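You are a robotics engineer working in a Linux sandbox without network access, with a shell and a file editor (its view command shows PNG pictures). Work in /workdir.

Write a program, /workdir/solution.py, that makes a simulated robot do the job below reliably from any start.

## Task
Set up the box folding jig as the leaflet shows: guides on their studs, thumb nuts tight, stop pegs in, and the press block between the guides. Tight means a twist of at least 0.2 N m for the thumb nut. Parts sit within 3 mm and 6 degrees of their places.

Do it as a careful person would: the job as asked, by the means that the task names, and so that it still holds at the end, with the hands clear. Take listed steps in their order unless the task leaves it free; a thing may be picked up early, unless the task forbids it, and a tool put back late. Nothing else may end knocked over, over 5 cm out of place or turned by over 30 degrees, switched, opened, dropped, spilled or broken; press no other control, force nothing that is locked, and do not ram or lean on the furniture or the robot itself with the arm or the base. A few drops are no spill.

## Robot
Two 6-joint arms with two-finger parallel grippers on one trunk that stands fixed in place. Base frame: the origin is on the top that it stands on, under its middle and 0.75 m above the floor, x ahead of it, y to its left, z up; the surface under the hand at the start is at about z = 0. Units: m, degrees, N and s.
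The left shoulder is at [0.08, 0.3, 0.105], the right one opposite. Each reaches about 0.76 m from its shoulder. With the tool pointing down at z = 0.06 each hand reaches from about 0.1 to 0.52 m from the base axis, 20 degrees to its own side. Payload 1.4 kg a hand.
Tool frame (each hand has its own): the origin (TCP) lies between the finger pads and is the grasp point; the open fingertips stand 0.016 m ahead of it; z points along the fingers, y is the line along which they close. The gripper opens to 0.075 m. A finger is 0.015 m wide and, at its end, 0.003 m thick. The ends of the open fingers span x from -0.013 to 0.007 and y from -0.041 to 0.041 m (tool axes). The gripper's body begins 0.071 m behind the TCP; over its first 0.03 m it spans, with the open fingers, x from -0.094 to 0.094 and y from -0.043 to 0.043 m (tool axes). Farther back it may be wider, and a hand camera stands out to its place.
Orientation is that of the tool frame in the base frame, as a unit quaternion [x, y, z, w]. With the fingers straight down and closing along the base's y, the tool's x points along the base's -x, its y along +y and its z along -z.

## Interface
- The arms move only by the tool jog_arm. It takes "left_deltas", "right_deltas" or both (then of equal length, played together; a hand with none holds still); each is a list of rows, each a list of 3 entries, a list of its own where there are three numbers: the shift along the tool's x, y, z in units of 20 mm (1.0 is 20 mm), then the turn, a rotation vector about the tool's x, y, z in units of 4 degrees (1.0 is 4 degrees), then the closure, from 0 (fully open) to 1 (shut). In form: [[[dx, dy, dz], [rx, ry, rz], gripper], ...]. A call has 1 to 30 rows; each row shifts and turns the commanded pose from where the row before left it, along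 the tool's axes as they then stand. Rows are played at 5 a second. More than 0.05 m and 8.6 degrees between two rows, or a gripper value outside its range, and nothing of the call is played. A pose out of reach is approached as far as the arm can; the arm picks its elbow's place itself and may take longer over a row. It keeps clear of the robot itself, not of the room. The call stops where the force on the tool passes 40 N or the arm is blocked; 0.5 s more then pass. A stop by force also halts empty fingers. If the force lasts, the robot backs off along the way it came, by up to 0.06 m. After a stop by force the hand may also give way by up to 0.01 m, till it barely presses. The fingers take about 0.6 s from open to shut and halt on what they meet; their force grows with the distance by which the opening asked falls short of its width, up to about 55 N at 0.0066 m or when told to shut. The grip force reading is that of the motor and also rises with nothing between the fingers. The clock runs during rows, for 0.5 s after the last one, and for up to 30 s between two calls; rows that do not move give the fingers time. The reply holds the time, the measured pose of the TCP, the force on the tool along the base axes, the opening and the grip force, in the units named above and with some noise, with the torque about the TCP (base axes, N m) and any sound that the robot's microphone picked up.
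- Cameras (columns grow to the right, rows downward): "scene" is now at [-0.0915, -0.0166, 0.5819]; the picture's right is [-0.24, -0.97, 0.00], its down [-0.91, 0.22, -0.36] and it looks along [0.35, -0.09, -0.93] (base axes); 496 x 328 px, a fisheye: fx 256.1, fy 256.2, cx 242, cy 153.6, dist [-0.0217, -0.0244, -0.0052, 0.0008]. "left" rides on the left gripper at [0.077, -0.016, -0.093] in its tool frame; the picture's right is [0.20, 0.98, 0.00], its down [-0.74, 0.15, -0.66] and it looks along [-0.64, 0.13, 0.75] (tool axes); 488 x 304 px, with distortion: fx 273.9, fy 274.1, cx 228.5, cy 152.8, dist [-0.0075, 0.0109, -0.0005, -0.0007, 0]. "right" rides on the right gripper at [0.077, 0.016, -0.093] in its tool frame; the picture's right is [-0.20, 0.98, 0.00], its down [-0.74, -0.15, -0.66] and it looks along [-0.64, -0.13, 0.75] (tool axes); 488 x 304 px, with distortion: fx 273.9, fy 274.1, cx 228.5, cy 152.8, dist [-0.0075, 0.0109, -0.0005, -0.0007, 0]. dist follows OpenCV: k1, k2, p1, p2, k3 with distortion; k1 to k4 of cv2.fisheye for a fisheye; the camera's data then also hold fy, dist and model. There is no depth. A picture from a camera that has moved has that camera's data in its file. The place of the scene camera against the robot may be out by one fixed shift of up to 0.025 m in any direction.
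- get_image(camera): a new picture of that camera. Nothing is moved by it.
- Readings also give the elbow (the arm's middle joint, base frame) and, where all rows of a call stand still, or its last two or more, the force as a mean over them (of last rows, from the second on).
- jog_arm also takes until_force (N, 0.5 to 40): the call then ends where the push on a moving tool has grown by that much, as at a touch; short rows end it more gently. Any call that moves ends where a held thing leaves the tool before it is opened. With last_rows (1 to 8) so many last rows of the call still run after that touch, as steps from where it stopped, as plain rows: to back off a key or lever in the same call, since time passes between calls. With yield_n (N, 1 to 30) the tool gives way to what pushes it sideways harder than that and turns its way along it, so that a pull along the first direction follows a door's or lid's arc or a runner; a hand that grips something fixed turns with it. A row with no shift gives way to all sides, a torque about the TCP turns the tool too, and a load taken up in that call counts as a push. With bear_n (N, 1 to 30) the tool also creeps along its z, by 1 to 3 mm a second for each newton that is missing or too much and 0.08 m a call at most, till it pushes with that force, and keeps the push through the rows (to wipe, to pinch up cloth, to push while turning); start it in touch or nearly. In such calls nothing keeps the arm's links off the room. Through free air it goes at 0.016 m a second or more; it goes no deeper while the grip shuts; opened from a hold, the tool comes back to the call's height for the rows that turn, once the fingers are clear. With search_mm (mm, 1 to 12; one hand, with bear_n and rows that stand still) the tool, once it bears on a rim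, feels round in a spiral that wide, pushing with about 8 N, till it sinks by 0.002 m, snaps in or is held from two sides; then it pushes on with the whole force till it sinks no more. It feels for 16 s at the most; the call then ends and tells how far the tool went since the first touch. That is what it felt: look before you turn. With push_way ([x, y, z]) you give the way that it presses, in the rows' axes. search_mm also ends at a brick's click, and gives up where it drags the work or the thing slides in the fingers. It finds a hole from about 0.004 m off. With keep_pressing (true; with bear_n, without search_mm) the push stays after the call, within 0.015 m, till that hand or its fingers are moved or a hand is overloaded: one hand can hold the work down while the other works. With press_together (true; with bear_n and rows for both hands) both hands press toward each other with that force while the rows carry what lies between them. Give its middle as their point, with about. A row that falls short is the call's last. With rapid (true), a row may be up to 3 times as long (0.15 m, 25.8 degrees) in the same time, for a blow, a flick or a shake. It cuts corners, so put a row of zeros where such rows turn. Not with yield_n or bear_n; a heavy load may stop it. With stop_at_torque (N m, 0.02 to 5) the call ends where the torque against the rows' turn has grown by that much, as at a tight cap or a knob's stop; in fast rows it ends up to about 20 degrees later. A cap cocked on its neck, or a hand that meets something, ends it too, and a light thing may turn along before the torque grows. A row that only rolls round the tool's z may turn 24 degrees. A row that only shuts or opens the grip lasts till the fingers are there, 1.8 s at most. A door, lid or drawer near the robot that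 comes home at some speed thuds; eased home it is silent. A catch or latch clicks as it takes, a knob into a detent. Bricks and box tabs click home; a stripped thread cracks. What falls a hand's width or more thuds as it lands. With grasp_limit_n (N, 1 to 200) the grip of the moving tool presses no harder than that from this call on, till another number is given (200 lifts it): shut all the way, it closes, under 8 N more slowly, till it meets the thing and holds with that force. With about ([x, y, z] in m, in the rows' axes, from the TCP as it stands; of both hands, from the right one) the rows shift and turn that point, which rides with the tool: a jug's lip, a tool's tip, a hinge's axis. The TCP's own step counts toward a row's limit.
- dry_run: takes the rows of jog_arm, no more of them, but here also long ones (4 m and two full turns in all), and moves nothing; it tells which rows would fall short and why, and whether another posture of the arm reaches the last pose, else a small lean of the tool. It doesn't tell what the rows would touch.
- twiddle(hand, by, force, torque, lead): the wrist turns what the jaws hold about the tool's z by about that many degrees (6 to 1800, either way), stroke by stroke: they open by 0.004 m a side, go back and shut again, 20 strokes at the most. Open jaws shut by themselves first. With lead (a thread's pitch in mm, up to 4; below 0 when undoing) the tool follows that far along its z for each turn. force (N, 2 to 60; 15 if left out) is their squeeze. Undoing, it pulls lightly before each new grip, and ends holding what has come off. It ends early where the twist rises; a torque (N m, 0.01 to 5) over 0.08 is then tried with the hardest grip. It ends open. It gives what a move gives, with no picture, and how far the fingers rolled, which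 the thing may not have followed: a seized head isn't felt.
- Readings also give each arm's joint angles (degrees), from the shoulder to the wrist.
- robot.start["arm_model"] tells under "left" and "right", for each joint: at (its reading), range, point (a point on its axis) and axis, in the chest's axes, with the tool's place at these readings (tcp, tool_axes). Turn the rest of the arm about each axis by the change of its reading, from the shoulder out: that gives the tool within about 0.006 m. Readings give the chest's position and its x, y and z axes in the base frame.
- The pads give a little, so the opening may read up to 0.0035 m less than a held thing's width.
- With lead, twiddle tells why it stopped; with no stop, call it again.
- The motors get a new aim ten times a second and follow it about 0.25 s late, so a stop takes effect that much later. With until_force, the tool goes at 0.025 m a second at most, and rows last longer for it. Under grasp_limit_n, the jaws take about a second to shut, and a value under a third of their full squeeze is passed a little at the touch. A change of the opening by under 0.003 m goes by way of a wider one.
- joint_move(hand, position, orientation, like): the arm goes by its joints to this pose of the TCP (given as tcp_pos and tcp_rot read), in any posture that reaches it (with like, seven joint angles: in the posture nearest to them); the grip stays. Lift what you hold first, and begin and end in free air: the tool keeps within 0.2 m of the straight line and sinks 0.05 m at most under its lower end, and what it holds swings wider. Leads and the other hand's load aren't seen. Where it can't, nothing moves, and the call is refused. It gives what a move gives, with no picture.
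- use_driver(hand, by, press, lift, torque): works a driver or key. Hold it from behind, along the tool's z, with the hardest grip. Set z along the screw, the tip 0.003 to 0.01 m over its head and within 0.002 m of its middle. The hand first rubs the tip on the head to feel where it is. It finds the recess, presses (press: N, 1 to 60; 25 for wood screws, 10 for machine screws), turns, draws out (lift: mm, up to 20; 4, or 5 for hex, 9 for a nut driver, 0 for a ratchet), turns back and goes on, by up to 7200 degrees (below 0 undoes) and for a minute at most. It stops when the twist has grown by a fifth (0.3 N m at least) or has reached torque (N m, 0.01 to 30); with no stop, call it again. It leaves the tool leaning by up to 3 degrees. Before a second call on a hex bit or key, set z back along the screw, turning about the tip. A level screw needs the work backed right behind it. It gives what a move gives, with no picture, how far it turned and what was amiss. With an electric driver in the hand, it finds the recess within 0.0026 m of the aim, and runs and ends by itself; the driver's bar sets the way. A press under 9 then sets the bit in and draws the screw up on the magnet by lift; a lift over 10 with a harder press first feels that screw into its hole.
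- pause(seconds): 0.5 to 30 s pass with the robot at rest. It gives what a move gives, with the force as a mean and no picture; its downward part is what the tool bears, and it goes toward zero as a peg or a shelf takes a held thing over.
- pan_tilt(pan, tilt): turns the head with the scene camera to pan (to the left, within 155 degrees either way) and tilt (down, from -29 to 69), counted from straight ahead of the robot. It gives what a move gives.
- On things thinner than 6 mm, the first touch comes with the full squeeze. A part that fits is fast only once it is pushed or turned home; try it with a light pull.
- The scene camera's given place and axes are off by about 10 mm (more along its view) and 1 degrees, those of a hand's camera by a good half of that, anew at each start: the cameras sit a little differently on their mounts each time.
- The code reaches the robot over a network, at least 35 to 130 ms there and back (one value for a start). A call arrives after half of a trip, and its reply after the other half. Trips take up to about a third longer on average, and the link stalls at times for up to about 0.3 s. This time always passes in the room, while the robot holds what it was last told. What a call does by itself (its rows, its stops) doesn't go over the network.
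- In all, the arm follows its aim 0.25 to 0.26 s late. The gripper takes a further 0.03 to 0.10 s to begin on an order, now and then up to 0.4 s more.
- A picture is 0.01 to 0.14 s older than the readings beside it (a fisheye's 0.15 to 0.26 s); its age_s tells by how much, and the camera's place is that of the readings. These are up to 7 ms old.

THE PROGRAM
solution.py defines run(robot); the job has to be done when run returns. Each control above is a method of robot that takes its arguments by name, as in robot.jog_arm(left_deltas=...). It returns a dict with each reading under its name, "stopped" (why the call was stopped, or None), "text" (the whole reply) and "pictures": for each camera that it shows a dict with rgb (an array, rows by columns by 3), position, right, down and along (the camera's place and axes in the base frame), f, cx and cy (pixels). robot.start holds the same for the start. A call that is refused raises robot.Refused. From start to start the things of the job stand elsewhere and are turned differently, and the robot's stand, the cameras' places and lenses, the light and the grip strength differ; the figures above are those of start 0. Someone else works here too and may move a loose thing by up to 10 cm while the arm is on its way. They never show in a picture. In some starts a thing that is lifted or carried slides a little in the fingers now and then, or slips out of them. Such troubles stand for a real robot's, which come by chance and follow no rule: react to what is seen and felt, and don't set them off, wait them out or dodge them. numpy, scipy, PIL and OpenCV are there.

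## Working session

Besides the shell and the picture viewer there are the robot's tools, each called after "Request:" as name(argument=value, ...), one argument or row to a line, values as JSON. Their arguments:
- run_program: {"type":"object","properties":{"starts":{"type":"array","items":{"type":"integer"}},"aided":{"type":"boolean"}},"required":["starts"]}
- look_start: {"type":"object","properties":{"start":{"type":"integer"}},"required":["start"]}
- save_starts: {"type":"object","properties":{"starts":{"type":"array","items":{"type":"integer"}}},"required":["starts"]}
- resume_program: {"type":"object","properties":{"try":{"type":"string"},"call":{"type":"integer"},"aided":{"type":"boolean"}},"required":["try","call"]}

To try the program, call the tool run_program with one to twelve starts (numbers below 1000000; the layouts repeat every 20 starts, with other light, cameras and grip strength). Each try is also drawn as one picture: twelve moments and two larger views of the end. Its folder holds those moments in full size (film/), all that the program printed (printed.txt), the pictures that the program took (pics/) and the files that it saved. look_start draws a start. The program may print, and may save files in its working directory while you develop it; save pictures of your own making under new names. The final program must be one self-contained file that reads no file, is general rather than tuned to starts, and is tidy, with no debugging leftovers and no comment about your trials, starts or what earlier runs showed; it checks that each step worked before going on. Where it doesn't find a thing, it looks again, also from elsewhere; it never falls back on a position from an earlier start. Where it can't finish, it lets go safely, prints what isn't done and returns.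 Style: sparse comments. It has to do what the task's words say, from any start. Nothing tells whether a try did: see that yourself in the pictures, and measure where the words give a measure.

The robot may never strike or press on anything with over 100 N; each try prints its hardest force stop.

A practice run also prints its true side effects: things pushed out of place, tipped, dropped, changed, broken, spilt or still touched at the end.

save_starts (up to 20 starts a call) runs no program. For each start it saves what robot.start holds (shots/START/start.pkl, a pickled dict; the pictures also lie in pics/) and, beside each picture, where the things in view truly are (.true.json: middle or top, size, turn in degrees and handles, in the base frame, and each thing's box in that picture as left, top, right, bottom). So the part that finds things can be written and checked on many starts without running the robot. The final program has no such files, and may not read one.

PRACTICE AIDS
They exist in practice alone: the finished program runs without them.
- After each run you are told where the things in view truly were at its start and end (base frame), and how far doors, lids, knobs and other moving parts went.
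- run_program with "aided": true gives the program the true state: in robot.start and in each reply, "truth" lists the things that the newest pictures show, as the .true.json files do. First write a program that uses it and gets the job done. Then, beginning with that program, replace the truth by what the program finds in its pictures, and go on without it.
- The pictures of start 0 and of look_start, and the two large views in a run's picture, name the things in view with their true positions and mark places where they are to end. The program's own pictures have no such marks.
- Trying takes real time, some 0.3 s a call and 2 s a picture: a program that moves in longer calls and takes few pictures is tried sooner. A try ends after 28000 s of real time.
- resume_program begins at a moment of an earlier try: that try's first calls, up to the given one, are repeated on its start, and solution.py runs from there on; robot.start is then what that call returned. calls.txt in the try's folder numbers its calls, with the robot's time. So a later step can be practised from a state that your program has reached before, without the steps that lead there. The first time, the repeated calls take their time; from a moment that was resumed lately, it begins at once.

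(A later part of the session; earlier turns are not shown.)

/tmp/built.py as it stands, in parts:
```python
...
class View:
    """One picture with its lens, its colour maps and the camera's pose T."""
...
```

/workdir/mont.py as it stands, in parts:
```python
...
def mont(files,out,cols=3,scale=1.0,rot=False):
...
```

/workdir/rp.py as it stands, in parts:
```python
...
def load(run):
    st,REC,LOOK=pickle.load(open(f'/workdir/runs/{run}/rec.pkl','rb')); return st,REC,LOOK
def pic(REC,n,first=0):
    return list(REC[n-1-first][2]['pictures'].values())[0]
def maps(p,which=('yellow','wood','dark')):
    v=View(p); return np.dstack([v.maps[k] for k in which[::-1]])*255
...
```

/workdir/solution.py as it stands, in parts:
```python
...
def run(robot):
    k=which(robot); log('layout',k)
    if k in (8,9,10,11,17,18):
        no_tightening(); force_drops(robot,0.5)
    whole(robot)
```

```bash
cd /workdir && cat mont.py; python - <<'EOF'
import cv2
from mont import mont
mont([cv2.imread(f'runs/012_start16/v{n:04d}.jpg') for n in (454,457,460,475,478,485)],'/tmp/m.png',2)
EOF
sed -n '/^\[108 /,/^\[126 /p' runs/012_start6/log.txt | cut -c1-220
```

```text
import sys,cv2,numpy as np
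def mont(files,out,cols=3,scale=1.0,rot=False):
    ims=[]
    for f in files:
        im=cv2.imread(f) if isinstance(f,str) else f
        if rot: im=im[::-1,::-1]
        im=cv2.resize(im,None,fx=scale,fy=scale,interpolation=cv2.INTER_CUBIC)
        if isinstance(f,str): cv2.putText(im,f.split('/')[-1][:-4],(3,14),0,0.5,(255,0,255),1)
        ims.append(im)
    H=max(i.shape[0] for i in ims);W=max(i.shape[1] for i in ims)
    ims=[np.pad(i,((0,H-i.shape[0]),(0,W-i.shape[1]),(0,0))) for i in ims]
    while len(ims)%cols: ims.append(ims[0]*0)
    cv2.imwrite(out,np.vstack([np.hstack(ims[i:i+cols]) for i in range(0,len(ims),cols)]))
if __name__=='__main__':
    mont(sys.argv[5:],sys.argv[1],int(sys.argv[2]),float(sys.argv[3]),int(sys.argv[4]))
[108 173s r270] trim [-0.87 -0.79]
[109 174s r272] MISS [-0.53 -0.22]
[110 176s r276] sunk thumb nut [ 0.29  0.9  -1.44  0.05  1.48  0.22] [-5.   1.1  0.3]
[112 179s r281]   look left [-0.62 -0.72  0.12 -0.05  0.02 -0.02] mat 54/75 board 12/47 blue 88/109 yellow 67/82 nut 69/77
[112 179s r281] put far thumb nut True [ 0.18 -0.3   0.49  0.87  0.31 -0.99]
[112 179s r282] sweep left 0.405 [  70.89 -133.11]
[115 183s r287]   look left [ 0.61 -1.32 -0.18 -0.46 -0.35 -0.05] mat 44/51 board 37/103 blue 69/90 yellow 57/81 nut 66/69
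[115 183s r287] nut True 33.7 34 ([114.0, 0.0, 42.0], -26.0, 0)
[117 188s r295] round [-0.7  11.09  9.9 ]
[118 189s r300] round [-0.26 11.08  9.46]
[119 191s r305] round [-0.45 11.24  9.57]
[120 193s r310] round [-0.79 12.03  9.88]
[121 195s r314] TROUBLE the fingers did not come round it
[122 197s r318] sweep left 0.405 [  64.86 -127.14]
[125 200s r323]   look left [ 0.17  0.4  -0.93 -0.17 -0.15  0.07] mat 38/44 board 28/68 blue 69/95 yellow 33/60 nut 67/69
[125 200s r323] nut True 33.93 34 ([114.0, 0.0, 42.0], -26.0, 0)
[127 204s r328] round [-0.96  0.77  0.16]
[128 204s r329]   look left [-0.59  1.05  0.41 -0.03  0.13  0.  ] mat 44/53 board 32/82 blue 91/101 yellow 58/89 nut 79/81
[128 204s r329] nut True 33.94 34 ([115.0, 0.0, 42.0], -27.0, 0)
[128 204s r329] round [-0.18 -0.2   0.39]
[129 208s r340] turned 190.2 5.572 [-13.    7.6  -0.7] [-0.38 -0.52  0.03] 0.0253
[130 212s r347] round [ 0.17 -2.69  0.31]
[131 214s r348] round [-0.79 -0.11 -3.35]
[131 214s r348] round [-0.79 -0.11 -3.35]
[132 218s r360] turned 192.5 5.037 [-6.3  5.4 -1.4] [-0.07 -0.01  0.05] 0.0249
[133 222s r365] round [-0.08 -1.13  2.02]
[134 222s r367]   look left [-0.23  0.19 -0.18 -0.19 -0.09  0.03] mat 41/53 board 29/78 blue 90/99 yellow 52/85 nut 82/84
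[134 222s r367] nut True 32.73 33.04 ([115.0, 0.0, 41.0], -49.0, 0)
[134 222s r367] round [-0.05 -1.41  1.83]
[135 226s r378] turned 190.3 4.508 [-10.4   6.6  -0.9] [-0.22 -0.29  0.01] 0.0247
[136 230s r383] round [ 0.52 -1.07  0.84]
[136 230s r383] round [ 0.52 -1.07  0.84]
[137 234s r394] turned 191.2 3.977 [-3.3  3.   0. ] [-0.08  0.02  0.04] 0.0249
[138 238s r400] round [ 0.65  0.6  -1.46]
[139 238s r401]   look left [-2.97  0.5  -1.95  0.04  0.27 -0.1 ] mat 41/54 board 30/78 blue 90/101 yellow 50/83 nut 78/82
[139 238s r401] nut True 32.23 31.98 ([115.0, 0.0, 40.0], -51.0, 0)
[139 238s r401] round [-0.63 -2.27 -3.18]
[140 240s r403] round [ 0.7  -1.71  1.1 ]
[141 244s r413] turned 189.4 3.451 [-19.3  11.1  -0.6] [-0.56 -0.74  0.05] 0.0249
[142 248s r418] round [-0.51  1.2   1.67]
[142 248s r418] round [-0.51  1.2   1.67]
[143 252s r430] turned 191.3 2.919 [-5.3  3.4  0. ] [-0.06  0.04  0.1 ] 0.0249
[144 256s r435] round [ 1.25 -1.2   1.93]
[145 256s r436]   look left [ 1.14 -0.97  1.4  -0.46 -0.24  0.08] mat 40/52 board 29/76 blue 86/100 yellow 46/80 nut 74/82
[145 256s r436] nut True 30.57 30.92 ([115.0, 0.0, 39.0], -51.0, 0)
[145 256s r436] round [1.2  0.27 3.38]
[146 258s r438] round [-0.28 -2.97 -3.2 ]
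[147 259s r439] round [-1.18 -2.43 -3.13]
[148 261s r441] round [-0.41 -2.32 -2.37]
[150 266s r453] turned 191.5 2.388 [-5.5  3.3  0.5] [-0.09  0.    0.07] 0.0253
[151 270s r458] round [ 0.18 -2.07 -2.65]
[152 272s r460] round [-0.17 -2.71 -5.17]
[153 273s r461] round [2.17 1.27 6.08]
[154 275s r463] round [-0.7  -1.22 -6.18]
[155 277s r464] TROUBLE the fingers did not come round it
[156 279s r468] sweep left 0.405 [  70.9 -133.1]
[159 282s r471]   look left [ 3.03 -0.49  1.32 -0.63 -0.65  0.03] mat 42/49 board 36/102 blue 108/134 yellow 56/82 nut 57/65
[159 282s r471] nut True 29.56 30.39 ([115.0, 0.0, 38.0], 123.0, 0)
[161 286s r479] round [-0.42 11.85 10.81]
[162 288s r484] round [-0.49 11.55 10.42]
[163 290s r488] round [-0.72 11.51 10.36]
[164 292s r493] round [-0.6  11.76 10.51]
[165 294s r498] TROUBLE the fingers did not come round it
[166 296s r502] sweep left 0.405 [  64.83 -127.17]
[169 299s r507]   look left [-0.38  0.07 -0.91 -0.06 -0.1   0.02] mat 36/46 board 29/75 blue 80/96 yellow 45/72 nut 72/75
[169 299s r507] nut True 30.28 30.39 ([114.0, 0.0, 38.0], 123.0, 0)
[171 303s r512] round [2.03 3.94 2.88]
[172 305s r513] round [-0.72 -2.78 -4.65]
[173 306s r515] round [ 1.39 -3.85  0.65]
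[174 308s r516] round [-1.44 -3.09 -3.91]
[175 310s r518] TROUBLE the fingers did not come round it
[176 312s r521] sweep left 0.405 [  70.83 -133.17]
[179 315s r526]   look left [ 0.37  0.23 -0.23 -0.31 -0.35 -0.04] mat 38/47 board 31/92 blue 100/129 nut 55/64
[179 315s r526] nut True 29.96 30.39 ([114.0, 0.0, 38.0], 124.0, 0)
[181 319s r534] round [-0.64 14.3   9.63]
[182 321s r539] round [-0.28 13.48  9.19]
[183 323s r544] round [-0.83 13.28  9.38]
[184 325s r549] round [ 0.21  6.91 10.04]
[185 327s r551] TROUBLE the fingers did not come round it
[186 329s r555] sweep left 0.405 [  64.82 -127.18]
[189 332s r559]   look left [ 0.38 -0.08 -0.15 -0.25 -0.17  0.06] mat 36/45 board 29/74 blue 78/95 yellow 42/72 nut 75/78
[189 332s r559] nut True 30.27 30.39 ([115.0, 0.0, 38.0], 123.0, 0)
[191 336s r565] round [-0.1   1.99 -0.67]
[192 336s r566]   look left [-0.81  0.61  0.05  0.07  0.06  0.01] mat 40/52 board 29/76 blue 95/103 yellow 47/77 nut 78/83
[192 336s r566] nut True 30.35 30.39 ([115.0, 0.0, 38.0], 123.0, 0)
[192 336s r566] round [ 0.11  1.   -0.67]
[193 341s r577] turned 192 1.854 [-5.3  3.7  0.8] [-0.03  0.06  0.07] 0.0253
[194 345s r583] round [-0.21 -2.57 -3.05]
[195 346s r586] round [-1.33 -3.93 -4.19]
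[196 348s r588] round [-1.09 -3.64 -2.52]
[197 350s r589] round [ 0.39 -0.47 -0.28]
[197 350s r589] round [ 0.39 -0.47 -0.28]
[198 353s r602] turned 192.6 1.319 [-6.3  4.1  0.7] [-0.12 -0.1   0.06] 0.0249
[199 357s r608] round [-0.43 -0.44 -1.85]
[200 357s r609]   look left [-0.84  0.74 -0.22 -0.18  0.07  0.04] mat 43/54 board 30/77 blue 96/104 yellow 50/82 nut 75/80
[200 357s r609] nut True 29.17 29.32 ([115.0, 0.0, 37.0], 100.0, 0)
[200 357s r609] round [-0.19 -1.52 -2.15]
[201 362s r620] turned 191.7 0.7869 [-5.9  3.9 -0.3] [-0.06 -0.02  0.03] 0.0253
[202 366s r628] round [-0.54 -1.08  0.64]
[202 366s r628] round [-0.54 -1.08  0.64]
[203 369s r640] turned 191.2 0.2556 [-4.   3.5 -0.8] [-0.03  0.09  0.04] 0.0253
[204 373s r647] round [ 0.47  0.06 -1.59]
[205 373s r648]   look left [-0.94 -0.47 -0.07 -0.14  0.   -0.04] mat 42/54 board 29/77 blue 97/104 yellow 50/77 nut 78/84
[205 373s r648] nut True 28.23 28.26 ([115.0, 0.0, 36.0], 81.0, 0)
[205 373s r648] round [-0.36 -0.58 -1.46]
[206 377s r658] turned 111.3 -0.05345 [-3.9  3.4 -0.2] [-0.02 -0.02  0.2 ] 0.0249
[207 379s r661] round [-1.34 -0.07  0.83]
[209 382s r667] twist 1 [ 0.4 -0.8  0.1] [-0.17 -0.02  0.17] 0.0245
[210 382s r670] twist 2 [ 0.3 -0.1  0.6] [-0.17 -0.02  0.18] 0.0245
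[211 384s r673] twist 3 [-1.5 -0.5 -1.2] [-0.16  0.03  0.25] 0.0245
[212 384s r676] twist 4 [ 1.  -0.9 -0.3] [-0.04  0.02  0.33] 0.0245
[213 386s r680] twist 5 [ 1.5 -3.2  0.3] [0.06 0.05 0.38] 0.0245
[214 387s r683] twist 6 [ 0.9 -1.7  0.3] [0.07 0.06 0.45] 0.0245
[215 388s r687] twist 7 [ 2.1 -3.3  2.3] [0.11 0.   0.53] 0.0245
[217 389s r690]   look left [-0.32 -0.37  0.5   0.25  0.13 -0.13] mat 73/73 board 0/36 plate 10/10 blue 105/125 nut 66/72
[217 389s r690] nut True 28.23 28 ([115.0, 0.0, 36.0], -53.0, 0)
[218 391s r692] SNAP far thumb nut
[218 391s r694] plan left thumb nut 1.631 left left thumb nut [  0.  123.5  34. ] 1.19
[221 397s r700]   look left [-1.6   0.38 -0.4   0.33 -0.03 -0.11] board 63/74 holder 0/8 block 116/143 nut 64/71 nut 48/50 peg 57/70
[224 401s r705]   look left [-0.33  0.41 -0.72  0.22  0.07 -0.04] board 32/37 block 85/123 nut 65/70 nut 22/23 peg 54/73
[224 401s r705] at part [ 0.12 -1.1   3.13 -0.38 -0.13  0.85] True
[227 404s r710]   look left [-0.25 -0.16  0.14 -0.04 -0.03 -0.04] board 33/38 block 77/126 nut 60/67 nut 21/21 peg 58/73
[227 404s r711] at part [ 0.5  -1.54  3.13 -0.22 -0.21 -1.17] True
[230 408s r716]   look left [-0.02  0.02  0.02  0.11  0.08 -0.01] board 33/38 holder 0/10 block 99/132 nut 65/71 nut 24/25 peg 58/72
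[230 408s r716] at part [-1.29  0.91 -2.41  0.08  0.27  0.31] True
[231 411s r720] width 0.0243 rose 0.02876
[233 415s r728]   look left [ 0.59 -1.39  0.    0.3   0.09 -0.01] mat 97/100 board 0/37 blue 25/26 yellow 119/122 nut 55/57
[235 417s r731]   look left [ 0.05 -0.39  0.18  0.12  0.04  0.03] mat 91/94 board 0/37 blue 23/25 yellow 114/115 nut 56/57
[235 417s r731] hover [-1.02  1.22 11.09  0.26  0.18 -0.02] miss [ 1.75 -1.51] grip [-0.1   0.02 -0.13  0.03 -0.4  -0.06]
[235 417s r731] trim [ 1.75 -1.51]
[236 419s r734] trim [ 0.53 -0.23]
[237 419s r735]   look left [-0.02 -0.15  0.32 -0.03 -0.01 -0.03] mat 91/94 board 0/36 blue 22/23 yellow 118/118 nut 56/57
[237 419s r735] hover [ 0.11 -0.18 11.47 -0.07 -0.03 -0.06] miss [ 0.69 -0.13] grip [-0.04 -0.   -0.2   0.05 -0.36 -0.07]
[237 419s r735] MISS [ 0.69 -0.13]
[238 421s r739] sunk thumb nut [-1.13  0.71 -1.22  0.62  1.79 -0.18] [-4.3  1.3  2.4]
[240 423s r743]   look left [ 0.2   0.01  0.25 -0.04  0.03  0.04] mat 101/104 board 0/25 blue 24/25 yellow 130/130 nut 64/68
[240 423s r743] put left thumb nut True [ 0.24 -0.02 -0.17 -0.49 -0.31 -0.89]
[240 423s r744] sweep left 0.405 [  79.32 -142.68]
[243 429s r750]   look left [ 1.26  0.57 -0.05 -0.21  0.    0.02] board 53/75 plate 12/12 yellow 89/91 nut 69/77
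[243 429s r750] nut True 33.68 34 ([0.0, 123.0, 42.0], 123.0, 0)
[244 431s r751] round [ 0.3   0.59 -0.4 ]
[245 431s r752]   look left [ 0.27 -0.38  0.28 -0.13 -0.04 -0.04] board 50/69 plate 13/13 yellow 111/123 nut 68/73
[245 431s r753] nut True 33.8 34 ([0.0, 123.0, 42.0], 123.0, 0)
[245 431s r753] round [ 0.05  0.92 -0.05]
[246 436s r764] turned 221.5 5.485 [-2.6  0.6  0.1] [-0.01  0.02  0.09] 0.0249
[247 440s r768] round [-1.71  0.12 -1.19]
[247 440s r768] round [-1.71  0.12 -1.19]
[248 444s r779] turned 220.5 4.872 [-3.7  1.1  0.3] [-0.04 -0.06  0.11] 0.0255
[249 448s r783] round [-1.17 -2.13 -1.21]
[250 450s r785] round [ 0.79 -1.   -1.54]
[251 450s r786]   look left [ 0.56 -0.71  0.36 -0.26 -0.05 -0.06] board 47/66 plate 13/13 yellow 113/128 nut 70/74
[251 450s r786] nut True 32.64 32.87 ([0.0, 123.0, 41.0], 46.0, 0)
[251 450s r786] round [ 0.3  -0.33 -1.03]
[252 454s r796] turned 221.4 4.257 [-3.8  1.8  0.7] [ 0.   -0.01  0.1 ] 0.0253
[253 458s r801] round [-1.89 -0.64 -0.21]
[253 458s r801] round [-1.89 -0.64 -0.21]
[254 462s r817] turned 220.6 3.644 [-3.4  0.5  0. ] [ 0.02 -0.05  0.15] 0.0249
[255 466s r822] round [-0.69 -0.97  0.2 ]
[256 466s r824]   look left [ 0.42 -0.34  0.22 -0.2  -0.05 -0.01] mat 19/22 board 47/65 plate 13/13 yellow 112/138 nut 67/72
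[256 466s r824] nut True 31.52 31.64 ([0.0, 123.0, 40.0], -35.0, 0)
[256 466s r824] round [-0.89 -0.5   0.47]
[257 471s r837] turned 220.8 3.031 [-3.1  0.6 -0.4] [0.02 0.03 0.11] 0.0249
[258 475s r843] round [-2.22  0.36  0.19]
[258 475s r843] round [-2.22  0.36  0.19]
[259 479s r856] turned 220.7 2.418 [-3.1  1.5 -0.2] [-0.01  0.01  0.14] 0.0255
[260 483s r862] round [-0.56 -1.4   0.05]
[261 483s r863]   look left [ 0.41 -0.36  0.36 -0.23 -0.07 -0.04] mat 24/28 board 48/66 plate 13/13 yellow 109/140 nut 65/68
[261 483s r863] nut True 30.3 30.42 ([0.0, 123.0, 38.0], -110.0, 0)
[261 483s r863] round [-0.74 -0.93  0.47]
[262 488s r876] turned 220.6 1.805 [-3.5  2.   0.2] [0.01 0.   0.1 ] 0.0251
[263 492s r882] round [-1.6  -0.59 -0.15]
[263 492s r882] round [-1.6  -0.59 -0.15]
[264 496s r897] turned 220.7 1.192 [-4.   1.3  0.3] [-0.04  0.02  0.11] 0.0249
[265 500s r903] round [-0.75 -0.1   0.87]
[266 500s r905]   look left [-0.05 -0.36  0.17 -0.26  0.02 -0.06] mat 50/53 board 48/65 plate 13/13 yellow 109/141 nut 63/66
[266 500s r905] nut True 29.28 29.19 ([0.0, 123.0, 37.0], 173.0, 0)
[266 500s r905] round [-1.06 -0.08  1.12]
[267 504s r917] turned 220.6 0.5795 [-1.6  0.8  0.3] [0.   0.03 0.13] 0.0253
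[268 509s r926] round [-0.38  0.19 -0.15]
[268 509s r926] round [-0.38  0.19 -0.15]
[269 513s r941] turned 220.5 -0.03308 [-3.3  0.4  0. ] [-0.05  0.    0.04] 0.0249
[270 516s r946] round [-0.21  0.47  1.79]
[272 518s r953] twist 1 [-0.9 -0.3 -0.2] [-0.03  0.03  0.24] 0.0247
[273 519s r957] twist 2 [-0.3 -0.2  0.3] [-0.13  0.05  0.31] 0.0247
[274 520s r960] twist 3 [ 0.3 -0.3 -1.1] [-0.1   0.05  0.32] 0.0247
[275 521s r963] twist 4 [-0.5 -1.  -0.6] [-0.08  0.03  0.4 ] 0.0247
[276 522s r966] twist 5 [-0.6  0.   0.7] [-0.18  0.03  0.46] 0.0245
[277 523s r969] twist 6 [-1.1 -1.9 -0.3] [-0.04 -0.03  0.53] 0.0245
[279 524s r973]   look left [-0.3  -0.06  0.41  0.25 -0.01  0.08] mat 87/91 board 0/38 blue 32/34 yellow 93/93 nut 78/82
[279 524s r973] nut True 28.42 28 ([0.0, 124.0, 36.0], 98.0, 0)
[280 527s r976] SNAP left thumb nut
[280 527s r977] plan near thumb nut 0.5736 right near thumb nut [-114.5    0.    34. ] 0.07438
[284 536s r990]   look right [20.11 -1.3  -4.68 -0.45  0.27 -5.09] mat 134/134 board 0/26 yellow 72/92 yellow 50/57 nut 30/30
[286 539s r995]   look right [-1.35 -0.44  0.04 -0.71  0.4  -0.18] mat 120/123 board 30/66 plate 17/17 blue 45/57 yellow 37/38 yellow 68/72
[288 542s r999]   look right [-0.99 -0.46  0.85 -0.44  0.2   0.04] mat 94/121 board 68/104 blue 104/107 blue 115/119 yellow 66/75 nut 49/54
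[288 542s r1001] plan near thumb nut 0.3419 right near thumb nut [-114.5    0.    34. ] 0.07438
[291 548s r1009]   look right [ 1.15  0.24  0.51  0.28 -0.76  0.06] board 58/77 block 43/72 nut 74/79 nut 64/84
[293 550s r1014]   look right [-0.2  -0.44 -0.17  0.07  0.02 -0.06] board 56/56 block 39/54 nut 78/86 nut 86/97
[293 550s r1014] at part [ 0.27  1.29 -0.09 -0.02 -0.29  2.32] True
[294 553s r1018] width 0.0245 rose 0.02267
[296 557s r1027]   look right [-0.09  1.57  0.78  0.05 -0.1  -0.  ] mat 32/35 board 23/23 blue 34/34 yellow 48/56 nut 77/82
[298 559s r1031]   look right [-0.24 -0.1  -0.46 -0.05  0.12 -0.04] mat 28/32 board 23/23 blue 70/86 yellow 41/50 nut 78/82
[298 559s r1031] hover [-0.75 -0.9   8.52 -0.34 -0.03 -0.13] miss [0.82 1.14] grip [ 0.24 -0.12 -0.24  0.07  0.14 -0.11]
[298 559s r1031] trim [0.82 1.14]
[299 561s r1034] trim [ 0.28 -0.22]
[299 561s r1034] MISS [ 0.28 -0.22]
[300 563s r1039] sunk thumb nut [-0.85 -0.47  0.32 -1.26  0.18 -0.06] [-1.5 -3.9  0.5]
[302 565s r1045]   look right [ 0.23 -0.33 -0.04 -0.03 -0.07 -0.04] mat 34/36 board 31/31 blue 56/60 yellow 45/53 nut 72/83
[302 565s r1045] put near thumb nut True [ 0.18  0.11  0.54  1.53 -0.98  0.13]
[302 565s r1046] sweep right 0.405 [164.62 -51.38]
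[305 570s r1054]   look right [ 0.57 -1.24  1.02 -0.27  0.09 -0.08] mat 32/32 board 44/44 plate 10/10 blue 79/83
[305 570s r1054] nut False 34 34 ([-115.0, 0.0, 42.0], -157.0, 0)
[307 574s r1058] round [-0.38 -0.4   0.52]
[308 574s r1059]   look right [ 0.3  -0.79  0.2  -0.15  0.    0.01] mat 37/48 board 35/35 plate 11/11 blue 85/97
[308 574s r1059] nut False 34 34 ([-115.0, 0.0, 42.0], -157.0, 0)
[308 574s r1059] round [-0.82 -1.09  0.84]
[309 578s r1073] turned 215.7 5.501 [-2.7 -3.9  0. ] [-0.02 -0.01  0.07] 0.0249
[310 582s r1080] round [-1.06 -0.24  1.27]
[310 582s r1080] round [-1.06 -0.24  1.27]
[311 587s r1093] turned 215.1 4.903 [-3.7 -3.3  0.8] [-0.06 -0.06  0.1 ] 0.0249
[312 591s r1098] round [-0.79 -0.74  0.06]
[313 591s r1100]   look right [ 1.07 -1.    0.43 -0.18  0.07 -0.15] mat 39/52 board 35/35 plate 10/10 blue 92/102 nut 89/93
[313 591s r1100] nut True 33.53 32.9 ([-115.0, 0.0, 41.0], 142.0, 0)
[313 591s r1100] round [-1.96 -1.42  0.78]
[314 595s r1114] turned 215.2 4.305 [-2.9 -5.2 -0.8] [ 0.01 -0.07  0.1 ] 0.0251
[315 599s r1120] round [-1.    0.55  0.67]
[315 599s r1120] round [-1.    0.55  0.67]
[316 603s r1134] turned 214.9 3.708 [-2.4 -5.4 -0.1] [-0.07  0.04  0.09] 0.0249
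[317 608s r1140] round [-0.34 -0.47  0.79]
[318 608s r1141]   look right [ 0.58 -0.69  0.66 -0.18  0.06 -0.13] mat 38/49 board 35/35 plate 11/11 blue 91/100
[318 608s r1141] nut False 31.71 31.71 ([-115.0, 0.0, 40.0], 82.0, 0)
[318 608s r1141] round [-0.9  -0.98  1.61]
[319 612s r1156] turned 215.4 3.11 [-2.7 -3.8 -0.6] [-0.04 -0.06  0.09] 0.0249
[320 616s r1162] round [-0.97 -0.84 -0.71]
[320 616s r1162] round [-0.97 -0.84 -0.71]
[321 621s r1177] turned 216 2.51 [-3.2 -4.3  0.3] [ 0.04 -0.09  0.05] 0.0249
[322 625s r1183] round [-1.17 -0.29  0.37]
[323 625s r1186]   look right [ 0.66 -0.62  0.15 -0.08  0.05 -0.03] mat 43/54 board 35/35 plate 11/11 blue 93/103 nut 90/93
[323 625s r1186] nut True 31.14 30.51 ([-115.0, 0.0, 38.0], 22.0, 0)
[323 625s r1186] round [-1.91 -0.7   0.71]
[324 630s r1204] turned 215.7 1.911 [-2.6 -4.6 -0.6] [ 0.02 -0.04  0.08] 0.0249
[325 634s r1210] round [-0.75  0.5   0.92]
[325 634s r1210] round [-0.75  0.5   0.92]
[326 638s r1226] turned 215.2 1.313 [-2.3 -4.7  0.6] [-0.1   0.    0.05] 0.0249
[327 642s r1234] round [-0.99 -0.85  0.35]
[328 642s r1235]   look right [ 0.58 -0.46  0.5  -0.11 -0.03 -0.1 ] mat 43/53 board 34/34 plate 11/11 blue 92/105
[328 642s r1235] nut False 29.31 29.31 ([-115.0, 0.0, 37.0], -39.0, 0)
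[328 642s r1235] round [-1.54 -1.14  0.99]
[329 647s r1252] turned 215.4 0.7148 [-3.3 -5.2  1. ] [ 0.02 -0.05  0.06] 0.0251
[330 651s r1260] round [-1.64  1.64 -0.55]
[330 651s r1260] round [-1.64  1.64 -0.55]
[331 655s r1278] turned 215.4 0.1163 [-3.1 -3.7  0.6] [-0.03 -0.04  0.12] 0.0249
[332 659s r1287] round [-0.89  0.08  1.05]
[333 659s r1290]   look right [ 0.5  -0.67  0.51 -0.14  0.03 -0.12] mat 40/54 board 34/34 plate 11/11 blue 90/106
[333 659s r1290] nut False 28.12 28.12 ([-115.0, 0.0, 36.0], -98.0, 0)
[333 659s r1290] round [-1.42 -0.43  1.7 ]
[334 663s r1304] turned 61.32 -0.05401 [3.1 4.3 1.2] [-0.05  0.08  0.1 ] 0.0249
[335 665s r1310] round [ 1.66 -0.14 -1.33]
[337 668s r1319] twist 1 [ 0.4 -0.1  0. ] [0.11 0.06 0.13] 0.0245
[338 669s r1323] twist 2 [ 1.3  0.  -0.3] [0.13 0.11 0.17] 0.0245
[339 670s r1328] twist 3 [1.9 0.9 0.8] [0.11 0.11 0.19] 0.0245
[340 671s r1333] twist 4 [1.6 0.2 0.2] [0.08 0.11 0.23] 0.0245
[341 672s r1338] twist 5 [3.3 3.2 0.6] [0.03 0.12 0.28] 0.0245
[342 673s r1342] twist 6 [2.5 0.7 0.6] [0.05 0.22 0.4 ] 0.0245
[343 674s r1346] twist 7 [1.8 0.7 0.8] [0.13 0.2  0.45] 0.0245
[344 675s r1350] twist 8 [3.3 0.3 1.4] [0.19 0.29 0.53] 0.0245
[346 676s r1355]   look right [-0.37  0.22 -0.84 -0.16 -0.06  0.17] mat 87/99 board 25/83 blue 172/178 yellow 42/46 nut 80/92
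[346 676s r1355] nut True 27.66 28 ([-115.0, 0.0, 36.0], 179.0, 0)
[347 678s r1358] SNAP near thumb nut
[347 678s r1359] plan right thumb nut 0.2857 right right thumb nut [   0.  -123.5   34. ] 0.07438
[350 684s r1368]   look right [-0.76  1.27 -0.32  0.4  -0.19 -0.07] board 131/157 block 84/113 nut 67/80
[352 686s r1372]   look right [ 0.05  0.12 -0.64  0.04  0.09  0.01] board 108/127 block 32/39 nut 75/96
[352 686s r1372] at part [-0.98 -0.13  0.13  0.02 -0.31 -0.33] True
[353 689s r1377] width 0.0245 rose 0.02342
[355 691s r1385]   look right [ 0.67  0.54 -0.03 -0.05 -0.13 -0.03] mat 56/56 board 2/23 blue 68/81 yellow 54/80 block 97/106 nut 63/81
[357 694s r1390]   look right [-0.33 -0.23 -0.32 -0.   -0.07 -0.02] mat 52/52 board 0/16 blue 60/74 yellow 75/85 block 83/93 nut 60/77
[357 694s r1390] hover [ 0.45 -0.91  9.7   0.04  0.14 -0.4 ] miss [-0.08  1.17] grip [ 0.09 -0.11 -0.1  -0.19 -0.11  0.02]
[357 694s r1390] trim [-0.08  1.17]
[358 696s r1393] trim [-0.56  0.14]
[358 696s r1393] MISS [-0.56  0.14]
[359 697s r1401] sunk thumb nut [-1.62 -0.36  0.2  -0.5   1.37 -0.48] [-5.  -3.3  0.6]
[361 700s r1407]   look right [-0.09  0.4  -0.36  0.02 -0.06  0.07] mat 57/57 board 3/19 blue 60/71 yellow 55/81 block 75/85 nut 73/83
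[361 700s r1407] put right thumb nut True [-0.21 -0.56  0.28 -0.83 -0.46  1.03]
[361 700s r1408] sweep right 0.405 [140.6 -75.4]
[364 706s r1418]   look right [-0.29 -0.98  0.27  0.07 -0.06 -0.22] mat 103/121 board 47/50 yellow 99/135 nut 78/83
[364 706s r1418] nut True 33.98 34 ([0.0, -123.0, 42.0], 96.0, 0)
[365 708s r1422] round [-0.05 -0.13  0.3 ]
[366 708s r1423]   look right [-0.24 -0.19  0.    0.12 -0.1   0.02] mat 103/119 board 29/29 blue 43/50 yellow 90/136 nut 89/95
[366 708s r1423] nut True 33.98 34 ([0.0, -123.0, 42.0], 96.0, 0)
[366 708s r1423] round [ 0.01 -0.42  0.29]
[367 712s r1438] turned 215.9 5.5 [-3.9 -2.4 -0.4] [-0.02 -0.02  0.06] 0.0249
[368 717s r1446] round [-1.28  0.33  1.18]
[368 717s r1446] round [-1.28  0.33  1.18]
[369 721s r1461] turned 215.6 4.901 [-3.6 -2.  -0.6] [-0.02  0.01  0.07] 0.0247
[370 725s r1469] round [-1.59  0.08  1.3 ]
[371 725s r1471]   look right [-0.25 -0.49  0.3  -0.1  -0.13 -0.13] mat 106/115 board 28/28 blue 45/53 yellow 88/133 nut 86/91
[371 725s r1471] nut True 32.84 32.9 ([0.0, -123.0, 41.0], 28.0, 0)
[371 725s r1471] round [-1.64 -0.46  1.62]
[372 730s r1487] turned 215.3 4.303 [-3.6 -3.4 -0.7] [-0.02 -0.01  0.06] 0.0249
[373 734s r1493] round [-2.38  0.39  1.86]
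[373 734s r1493] round [-2.38  0.39  1.86]
[374 738s r1510] turned 215.4 3.705 [-3.8 -2.3  0.8] [-0.07  0.04  0.06] 0.0249
[375 742s r1517] round [-0.96  0.37  1.29]
[376 742s r1519]   look right [ 0.   -0.18  0.2   0.08 -0.21 -0.17] mat 102/115 board 28/28 blue 43/52 yellow 87/134 nut 88/91
[376 742s r1519] nut True 31.6 31.7 ([0.0, -123.0, 40.0], -32.0, 0)
[376 742s r1519] round [-1.02  0.24  1.51]
[377 747s r1535] turned 215.1 3.107 [-3.9 -3.5  0. ] [-0.03  0.03  0.05] 0.0249
[378 751s r1542] round [-1.26 -1.    0.36]
[378 751s r1542] round [-1.26 -1.    0.36]
[379 755s r1558] turned 215.5 2.509 [-4.1 -3.8 -0.2] [-0.04  0.02  0.06] 0.0249
[380 759s r1564] round [-1.35 -0.37  0.5 ]
[381 759s r1566]   look right [-0.79  0.46  0.29 -0.07 -0.11  0.03] mat 104/119 board 28/28 blue 47/52 yellow 98/136 nut 87/91
[381 759s r1566] nut True 30.48 30.51 ([0.0, -123.0, 38.0], -92.0, 0)
[381 759s r1566] round [-0.4  -0.53  0.57]
[382 764s r1581] turned 215.4 1.91 [-3.8 -2.8  0.4] [-0.03 -0.06  0.06] 0.0249
[383 768s r1588] round [-0.44 -0.77 -0.22]
[383 768s r1588] round [-0.44 -0.77 -0.22]
[384 772s r1606] turned 215.6 1.312 [-4.1 -3.1 -0.1] [-0.06 -0.04  0.08] 0.0249
[385 776s r1614] round [-0.34  0.08  0.54]
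[386 776s r1617]   look right [-0.35  0.09 -0.04 -0.15 -0.14 -0.06] mat 101/117 board 28/28 blue 42/51 yellow 93/140 nut 89/95
[386 776s r1617] nut True 29.33 29.31 ([0.0, -123.0, 37.0], -151.0, 0)
[386 776s r1617] round [-0.04 -0.07  0.43]
[387 781s r1633] turned 215.6 0.7126 [-3.9 -2.7 -0.6] [-0.08  0.03  0.04] 0.0249
[388 785s r1642] round [-0.07 -0.01 -0.02]
[388 785s r1642] round [-0.07 -0.01 -0.02]
[389 789s r1660] turned 215.9 0.1128 [-4.4 -3.1 -0.7] [-0.02 -0.03  0.03] 0.0249
[390 794s r1668] round [-1.62  0.35 -0.11]
[391 794s r1671]   look right [-0.   -0.13  0.21  0.02 -0.06 -0.11] mat 104/114 board 26/26 blue 46/53 yellow 93/136 nut 88/94
[391 794s r1671] nut True 28.08 28.11 ([0.0, -123.0, 36.0], 150.0, 0)
[391 794s r1671] round [-1.64  0.25  0.11]
[392 797s r1682] turned 59.53 -0.05257 [ 3.8  1.4 -0.1] [0.02 0.05 0.13] 0.0249
[393 799s r1688] round [ 1.17 -0.73 -1.7 ]
[395 802s r1697] twist 1 [ 1.3  0.2 -0.7] [ 0.02 -0.11  0.18] 0.0245
[396 802s r1701] twist 2 [ 1.5  0.2 -0.2] [ 0.05 -0.07  0.19] 0.0245
[397 804s r1706] twist 3 [ 1.2 -0.3 -1.3] [ 0.02 -0.06  0.3 ] 0.0245
[398 804s r1711] twist 4 [ 2.2  0.3 -0.3] [ 0.09 -0.02  0.32] 0.0245
[399 806s r1717] twist 5 [2.6 0.4 0.1] [0.05 0.09 0.37] 0.0245
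[400 806s r1721] twist 6 [ 2.8 -0.2 -0.7] [0.06 0.05 0.45] 0.0245
[401 808s r1726] twist 7 [ 1.6 -1.1  0. ] [0.15 0.06 0.51] 0.0243
[403 809s r1732]   look right [ 0.38 -0.2   0.13 -0.11  0.09 -0.07] mat 103/105 board 0/46 plate 9/9 blue 23/25 yellow 99/99 block 51/91 nut 91/94
[403 809s r1732] nut True 28.21 28 ([0.0, -123.0, 36.0], 71.0, 0)
[404 811s r1736] SNAP right thumb nut
[404 811s r1736] plan near left stop peg 0.4984 left near left stop peg [-96. 105.  20.] 0.07438
[408 821s r1757]   look left [-0.71  0.29  0.27  0.05 -0.08 -0.08] board 100/103 holder 0/8 peg 24/39
[411 825s r1766]   look left [ 0.28  0.1  -0.19  0.12 -0.11  0.04] board 86/92 peg 32/37
[411 825s r1766] at part [-0.27  0.1   0.46 -0.42  0.11 -0.12] False
[412 828s r1774] width 0.0146 rose 0.02923
[414 833s r1789]   look left [ 1.28 -0.59 -0.48 -0.12 -0.1   0.07] mat 14/30 board 25/41 plate 11/11 blue 74/77 nut 48/52 nut 45/53 peg 28/36
[416 835s r1797]   look left [ 0.14 -0.16  0.09 -0.05 -0.01 -0.12] mat 12/23 board 25/40 plate 6/6 blue 64/71 nut 51/54 nut 46/56 peg 28/36
[416 835s r1797] hover [ 1.24 -0.22 13.79 -0.08 -0.16 -0.41] miss [ 0.03 -0.82] grip [-0.41  0.    0.27 -0.43 -0.95 -0.05]
[416 835s r1797] trim [ 0.03 -0.82]
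[417 837s r1802] trim [-0.53 -0.54]
[418 839s r1806] trim [-0.26 -0.46]
[418 839s r1806] MISS [-0.26 -0.46]
[419 841s r1813] sunk stop peg [-0.87  0.82  0.01  1.28  2.07 -0.33] [-2.4  0.8  2.7]
[421 843s r1820]   look left [ 0.45 -0.49 -0.5  -0.06 -0.1  -0.01] mat 26/43 board 29/45 blue 48/51 nut 37/40 nut 45/53 peg 39/39
[421 843s r1820] put near left stop peg True [ 0.46  0.1  -1.35  0.27  0.27 -0.56]
[421 843s r1820] SNAP near left stop peg
[421 843s r1821] plan far right stop peg 0.4282 right far right stop peg [  96. -105.   20.] 0
[425 851s r1836]   look right [ 0.65  1.16  0.2   0.19 -0.18 -0.26] mat 10/11 board 143/229 holder 12/12 block 41/53 peg 35/35
[427 853s r1842]   look right [-0.85  0.58  0.03 -0.05 -0.04  0.12] mat 11/11 board 181/253 holder 14/14 block 43/51 peg 56/60
[427 853s r1842] at part [-0.89 -0.72  0.55  1.53 -1.41 -1.45] True
[428 856s r1848] width 0.0146 rose 0.02499
[430 860s r1858]   look right [ 0.7  -1.81 -0.19 -0.15 -0.06 -0.04] board 37/52 plate 16/16 yellow 54/61 block 66/73 nut 60/66 peg 35/43
[432 862s r1865]   look right [-0.4  -0.03 -0.48 -0.05 -0.03  0.08] mat 40/40 board 24/48 plate 10/10 yellow 65/72 block 48/64 nut 53/59 peg 34/43
[432 862s r1865] hover [-1.27 -1.63 10.38 -0.17  0.57 -0.52] miss [1.59 1.77] grip [-0.16 -0.16  0.09  0.29  0.14  0.01]
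[432 862s r1865] trim [1.59 1.77]
[433 864s r1870] trim [-1.69 -0.69]
[434 866s r1873] trim [1.34 0.74]
[436 867s r1880]   look right [-0.33  0.27 -0.11 -0.01 -0.01 -0.05] mat 41/42 board 23/46 plate 6/6 yellow 68/73 block 49/64 nut 55/61 peg 34/43
[436 867s r1880] hover [-1.26 -0.47 10.41 -0.    0.71 -0.5 ] miss [1.61 0.59] grip [-0.27 -0.2   0.11  0.4  -0.01  0.02]
[436 867s r1880] trim [1.61 0.59]
[437 869s r1884] trim [1.17 0.63]
[438 871s r1888] trim [-0.46 -0.37]
[438 871s r1888] MISS [-0.46 -0.37]
[439 872s r1892] sunk stop peg [-0.4   0.2   4.17 -0.05  1.04 -0.65] [-1.6 -1.1 -0.8]
[440 874s r1898] seat [-0.5   0.9   0.28  0.23 -0.22  0.56] [5.6 1.9 2.5]
[442 877s r1905]   look right [ 0.25 -0.68 -0.16 -0.04  0.01  0.04] mat 16/17 board 31/55 yellow 56/65 block 87/96 nut 59/64 peg 34/35
[442 877s r1905] put far right stop peg True [-0.46 -1.14 -2.16 -0.4   0.17  0.44]
[442 877s r1905] SNAP far right stop peg
[442 877s r1905] plan press block 0.7156 right press block [ 0.  0. 20.] 0.6694
[445 881s r1915]   look right [ 0.   -0.1   0.29  0.03  0.07  0.02] board 37/112 block 131/137
[447 884s r1921]   look right [-0.01 -0.13  0.15 -0.03  0.06  0.02] board 36/85 block 146/169
[447 884s r1921] at part [-0.17 -0.61  0.04  0.06  0.04  0.23] True
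[448 886s r1929] width 0.0327 rose 0.01478
[450 890s r1939]   look right [-0.6   0.72 -0.2   0.08  0.04 -0.05] board 0/41 yellow 23/23 block 163/181
[453 894s r1949]   look right [-0.18 -0.07 -0.61 -0.05  0.07  0.1 ] board 0/53 yellow 30/30 yellow 22/22 block 160/180 nut 44/47
[453 894s r1949] hover [-0.2   0.12 43.97 -0.04  0.28  0.02] miss [ 0.09 -0.27] grip [-0.56 -0.21  0.4   0.01 -0.15 -0.13]
[453 894s r1949] MISS [ 0.09 -0.27]
[454 896s r1953] sunk press block [-1.88 -1.49 32.01 -1.27  1.37  0.05] [-3.2 -4.6 -3.1]
[457 899s r1966]   look right [ 0.05 -0.05 -0.67 -0.18  0.17  0.04] board 0/27 blue 24/24 yellow 59/61 yellow 45/45 block 142/178 nut 22/22
[457 899s r1966] hover [-0.31 -0.67  3.63 -0.67  0.88  0.62] miss [0.05 0.32] grip [-0.44 -0.26  0.67 -0.    0.24 -0.21]
[457 899s r1966] MISS [0.05 0.32]
[458 901s r1972] sunk press block [-0.65 -1.06 -0.21 -0.91  1.22  0.57] [-1.3 -1.   1. ]
[460 904s r1980]   look right [ 0.52  0.08  0.23 -0.08  0.08 -0.06] board 0/46 blue 43/44 yellow 62/65 yellow 42/42 block 117/135 nut 37/41
[460 904s r1980] put press block True [ 0.57 -0.8  -1.58 -0.05  0.28  0.68]
[461 904s r1982]   look right [-0.02  0.01  0.23  0.02  0.04  0.01] board 0/46 blue 44/45 yellow 62/65 yellow 43/43 block 127/139 nut 37/39
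[461 904s r1983] put press block True [ 0.29 -0.7  -1.18 -0.04  0.3   0.64]
[461 904s r1983] SNAP press block
[463 909s r1993] survey []
[463 909s r1993] END real 1993 cpu 54
```

View /tmp/m.png

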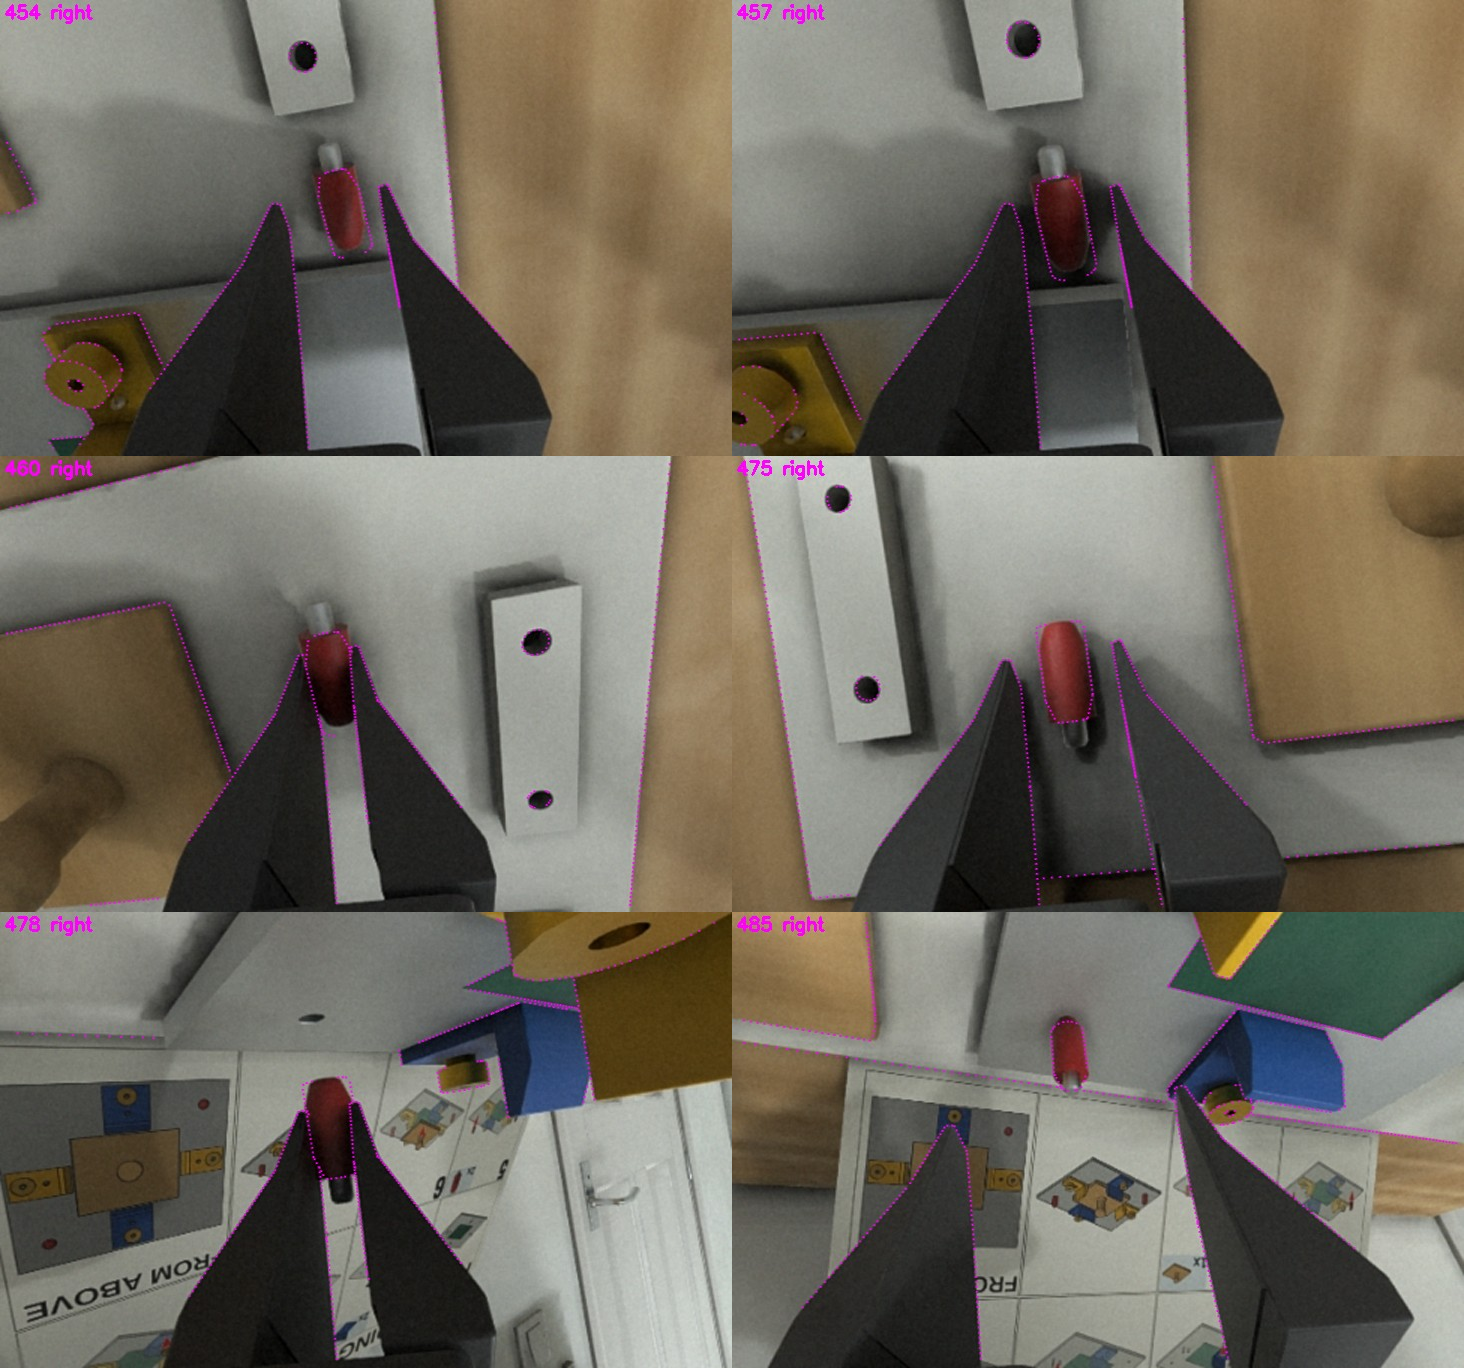

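```bash
cd /workdir && export OMP_NUM_THREADS=1 OPENBLAS_NUM_THREADS=1; cat > a_.py <<'EOF'
from rp import *
ims=[]
def crops(run,ns):
    st,REC,LOOK=load(run)
    for L in LOOK:
        if L[0] in ns:
            p=pic(REC,L[0]); v=View(p); m=(v.maps['red']>0.5).astype(np.uint8)
            n,_,s,c=cv2.connectedComponentsWithStats(m)
            if n<2: continue
            k=1+np.argmax(s[1:,4]); x,y=c[k].astype(int)
            im=np.pad(p['rgb'],((60,60),(60,60),(0,0)))[y+60-55:y+60+55,x+60-36:x+60+36,::-1]
            im=(255*(im/255.)**0.7).astype(np.uint8)
            im=cv2.resize(np.ascontiguousarray(im),None,fx=4,fy=4,interpolation=cv2.INTER_CUBIC); cv2.putText(im,run[-2:]+' '+str(L[0]),(3,16),0,0.6,(255,0,255),2); ims.append(im)
crops('012_start16',(454,457,460,475,478,485,434,436,448,493))
crops('012_start6',(408,411,414,427,430))
mont(ims,'/tmp/m.png',5)
EOF
python a_.py
```

```text
(no output)
```

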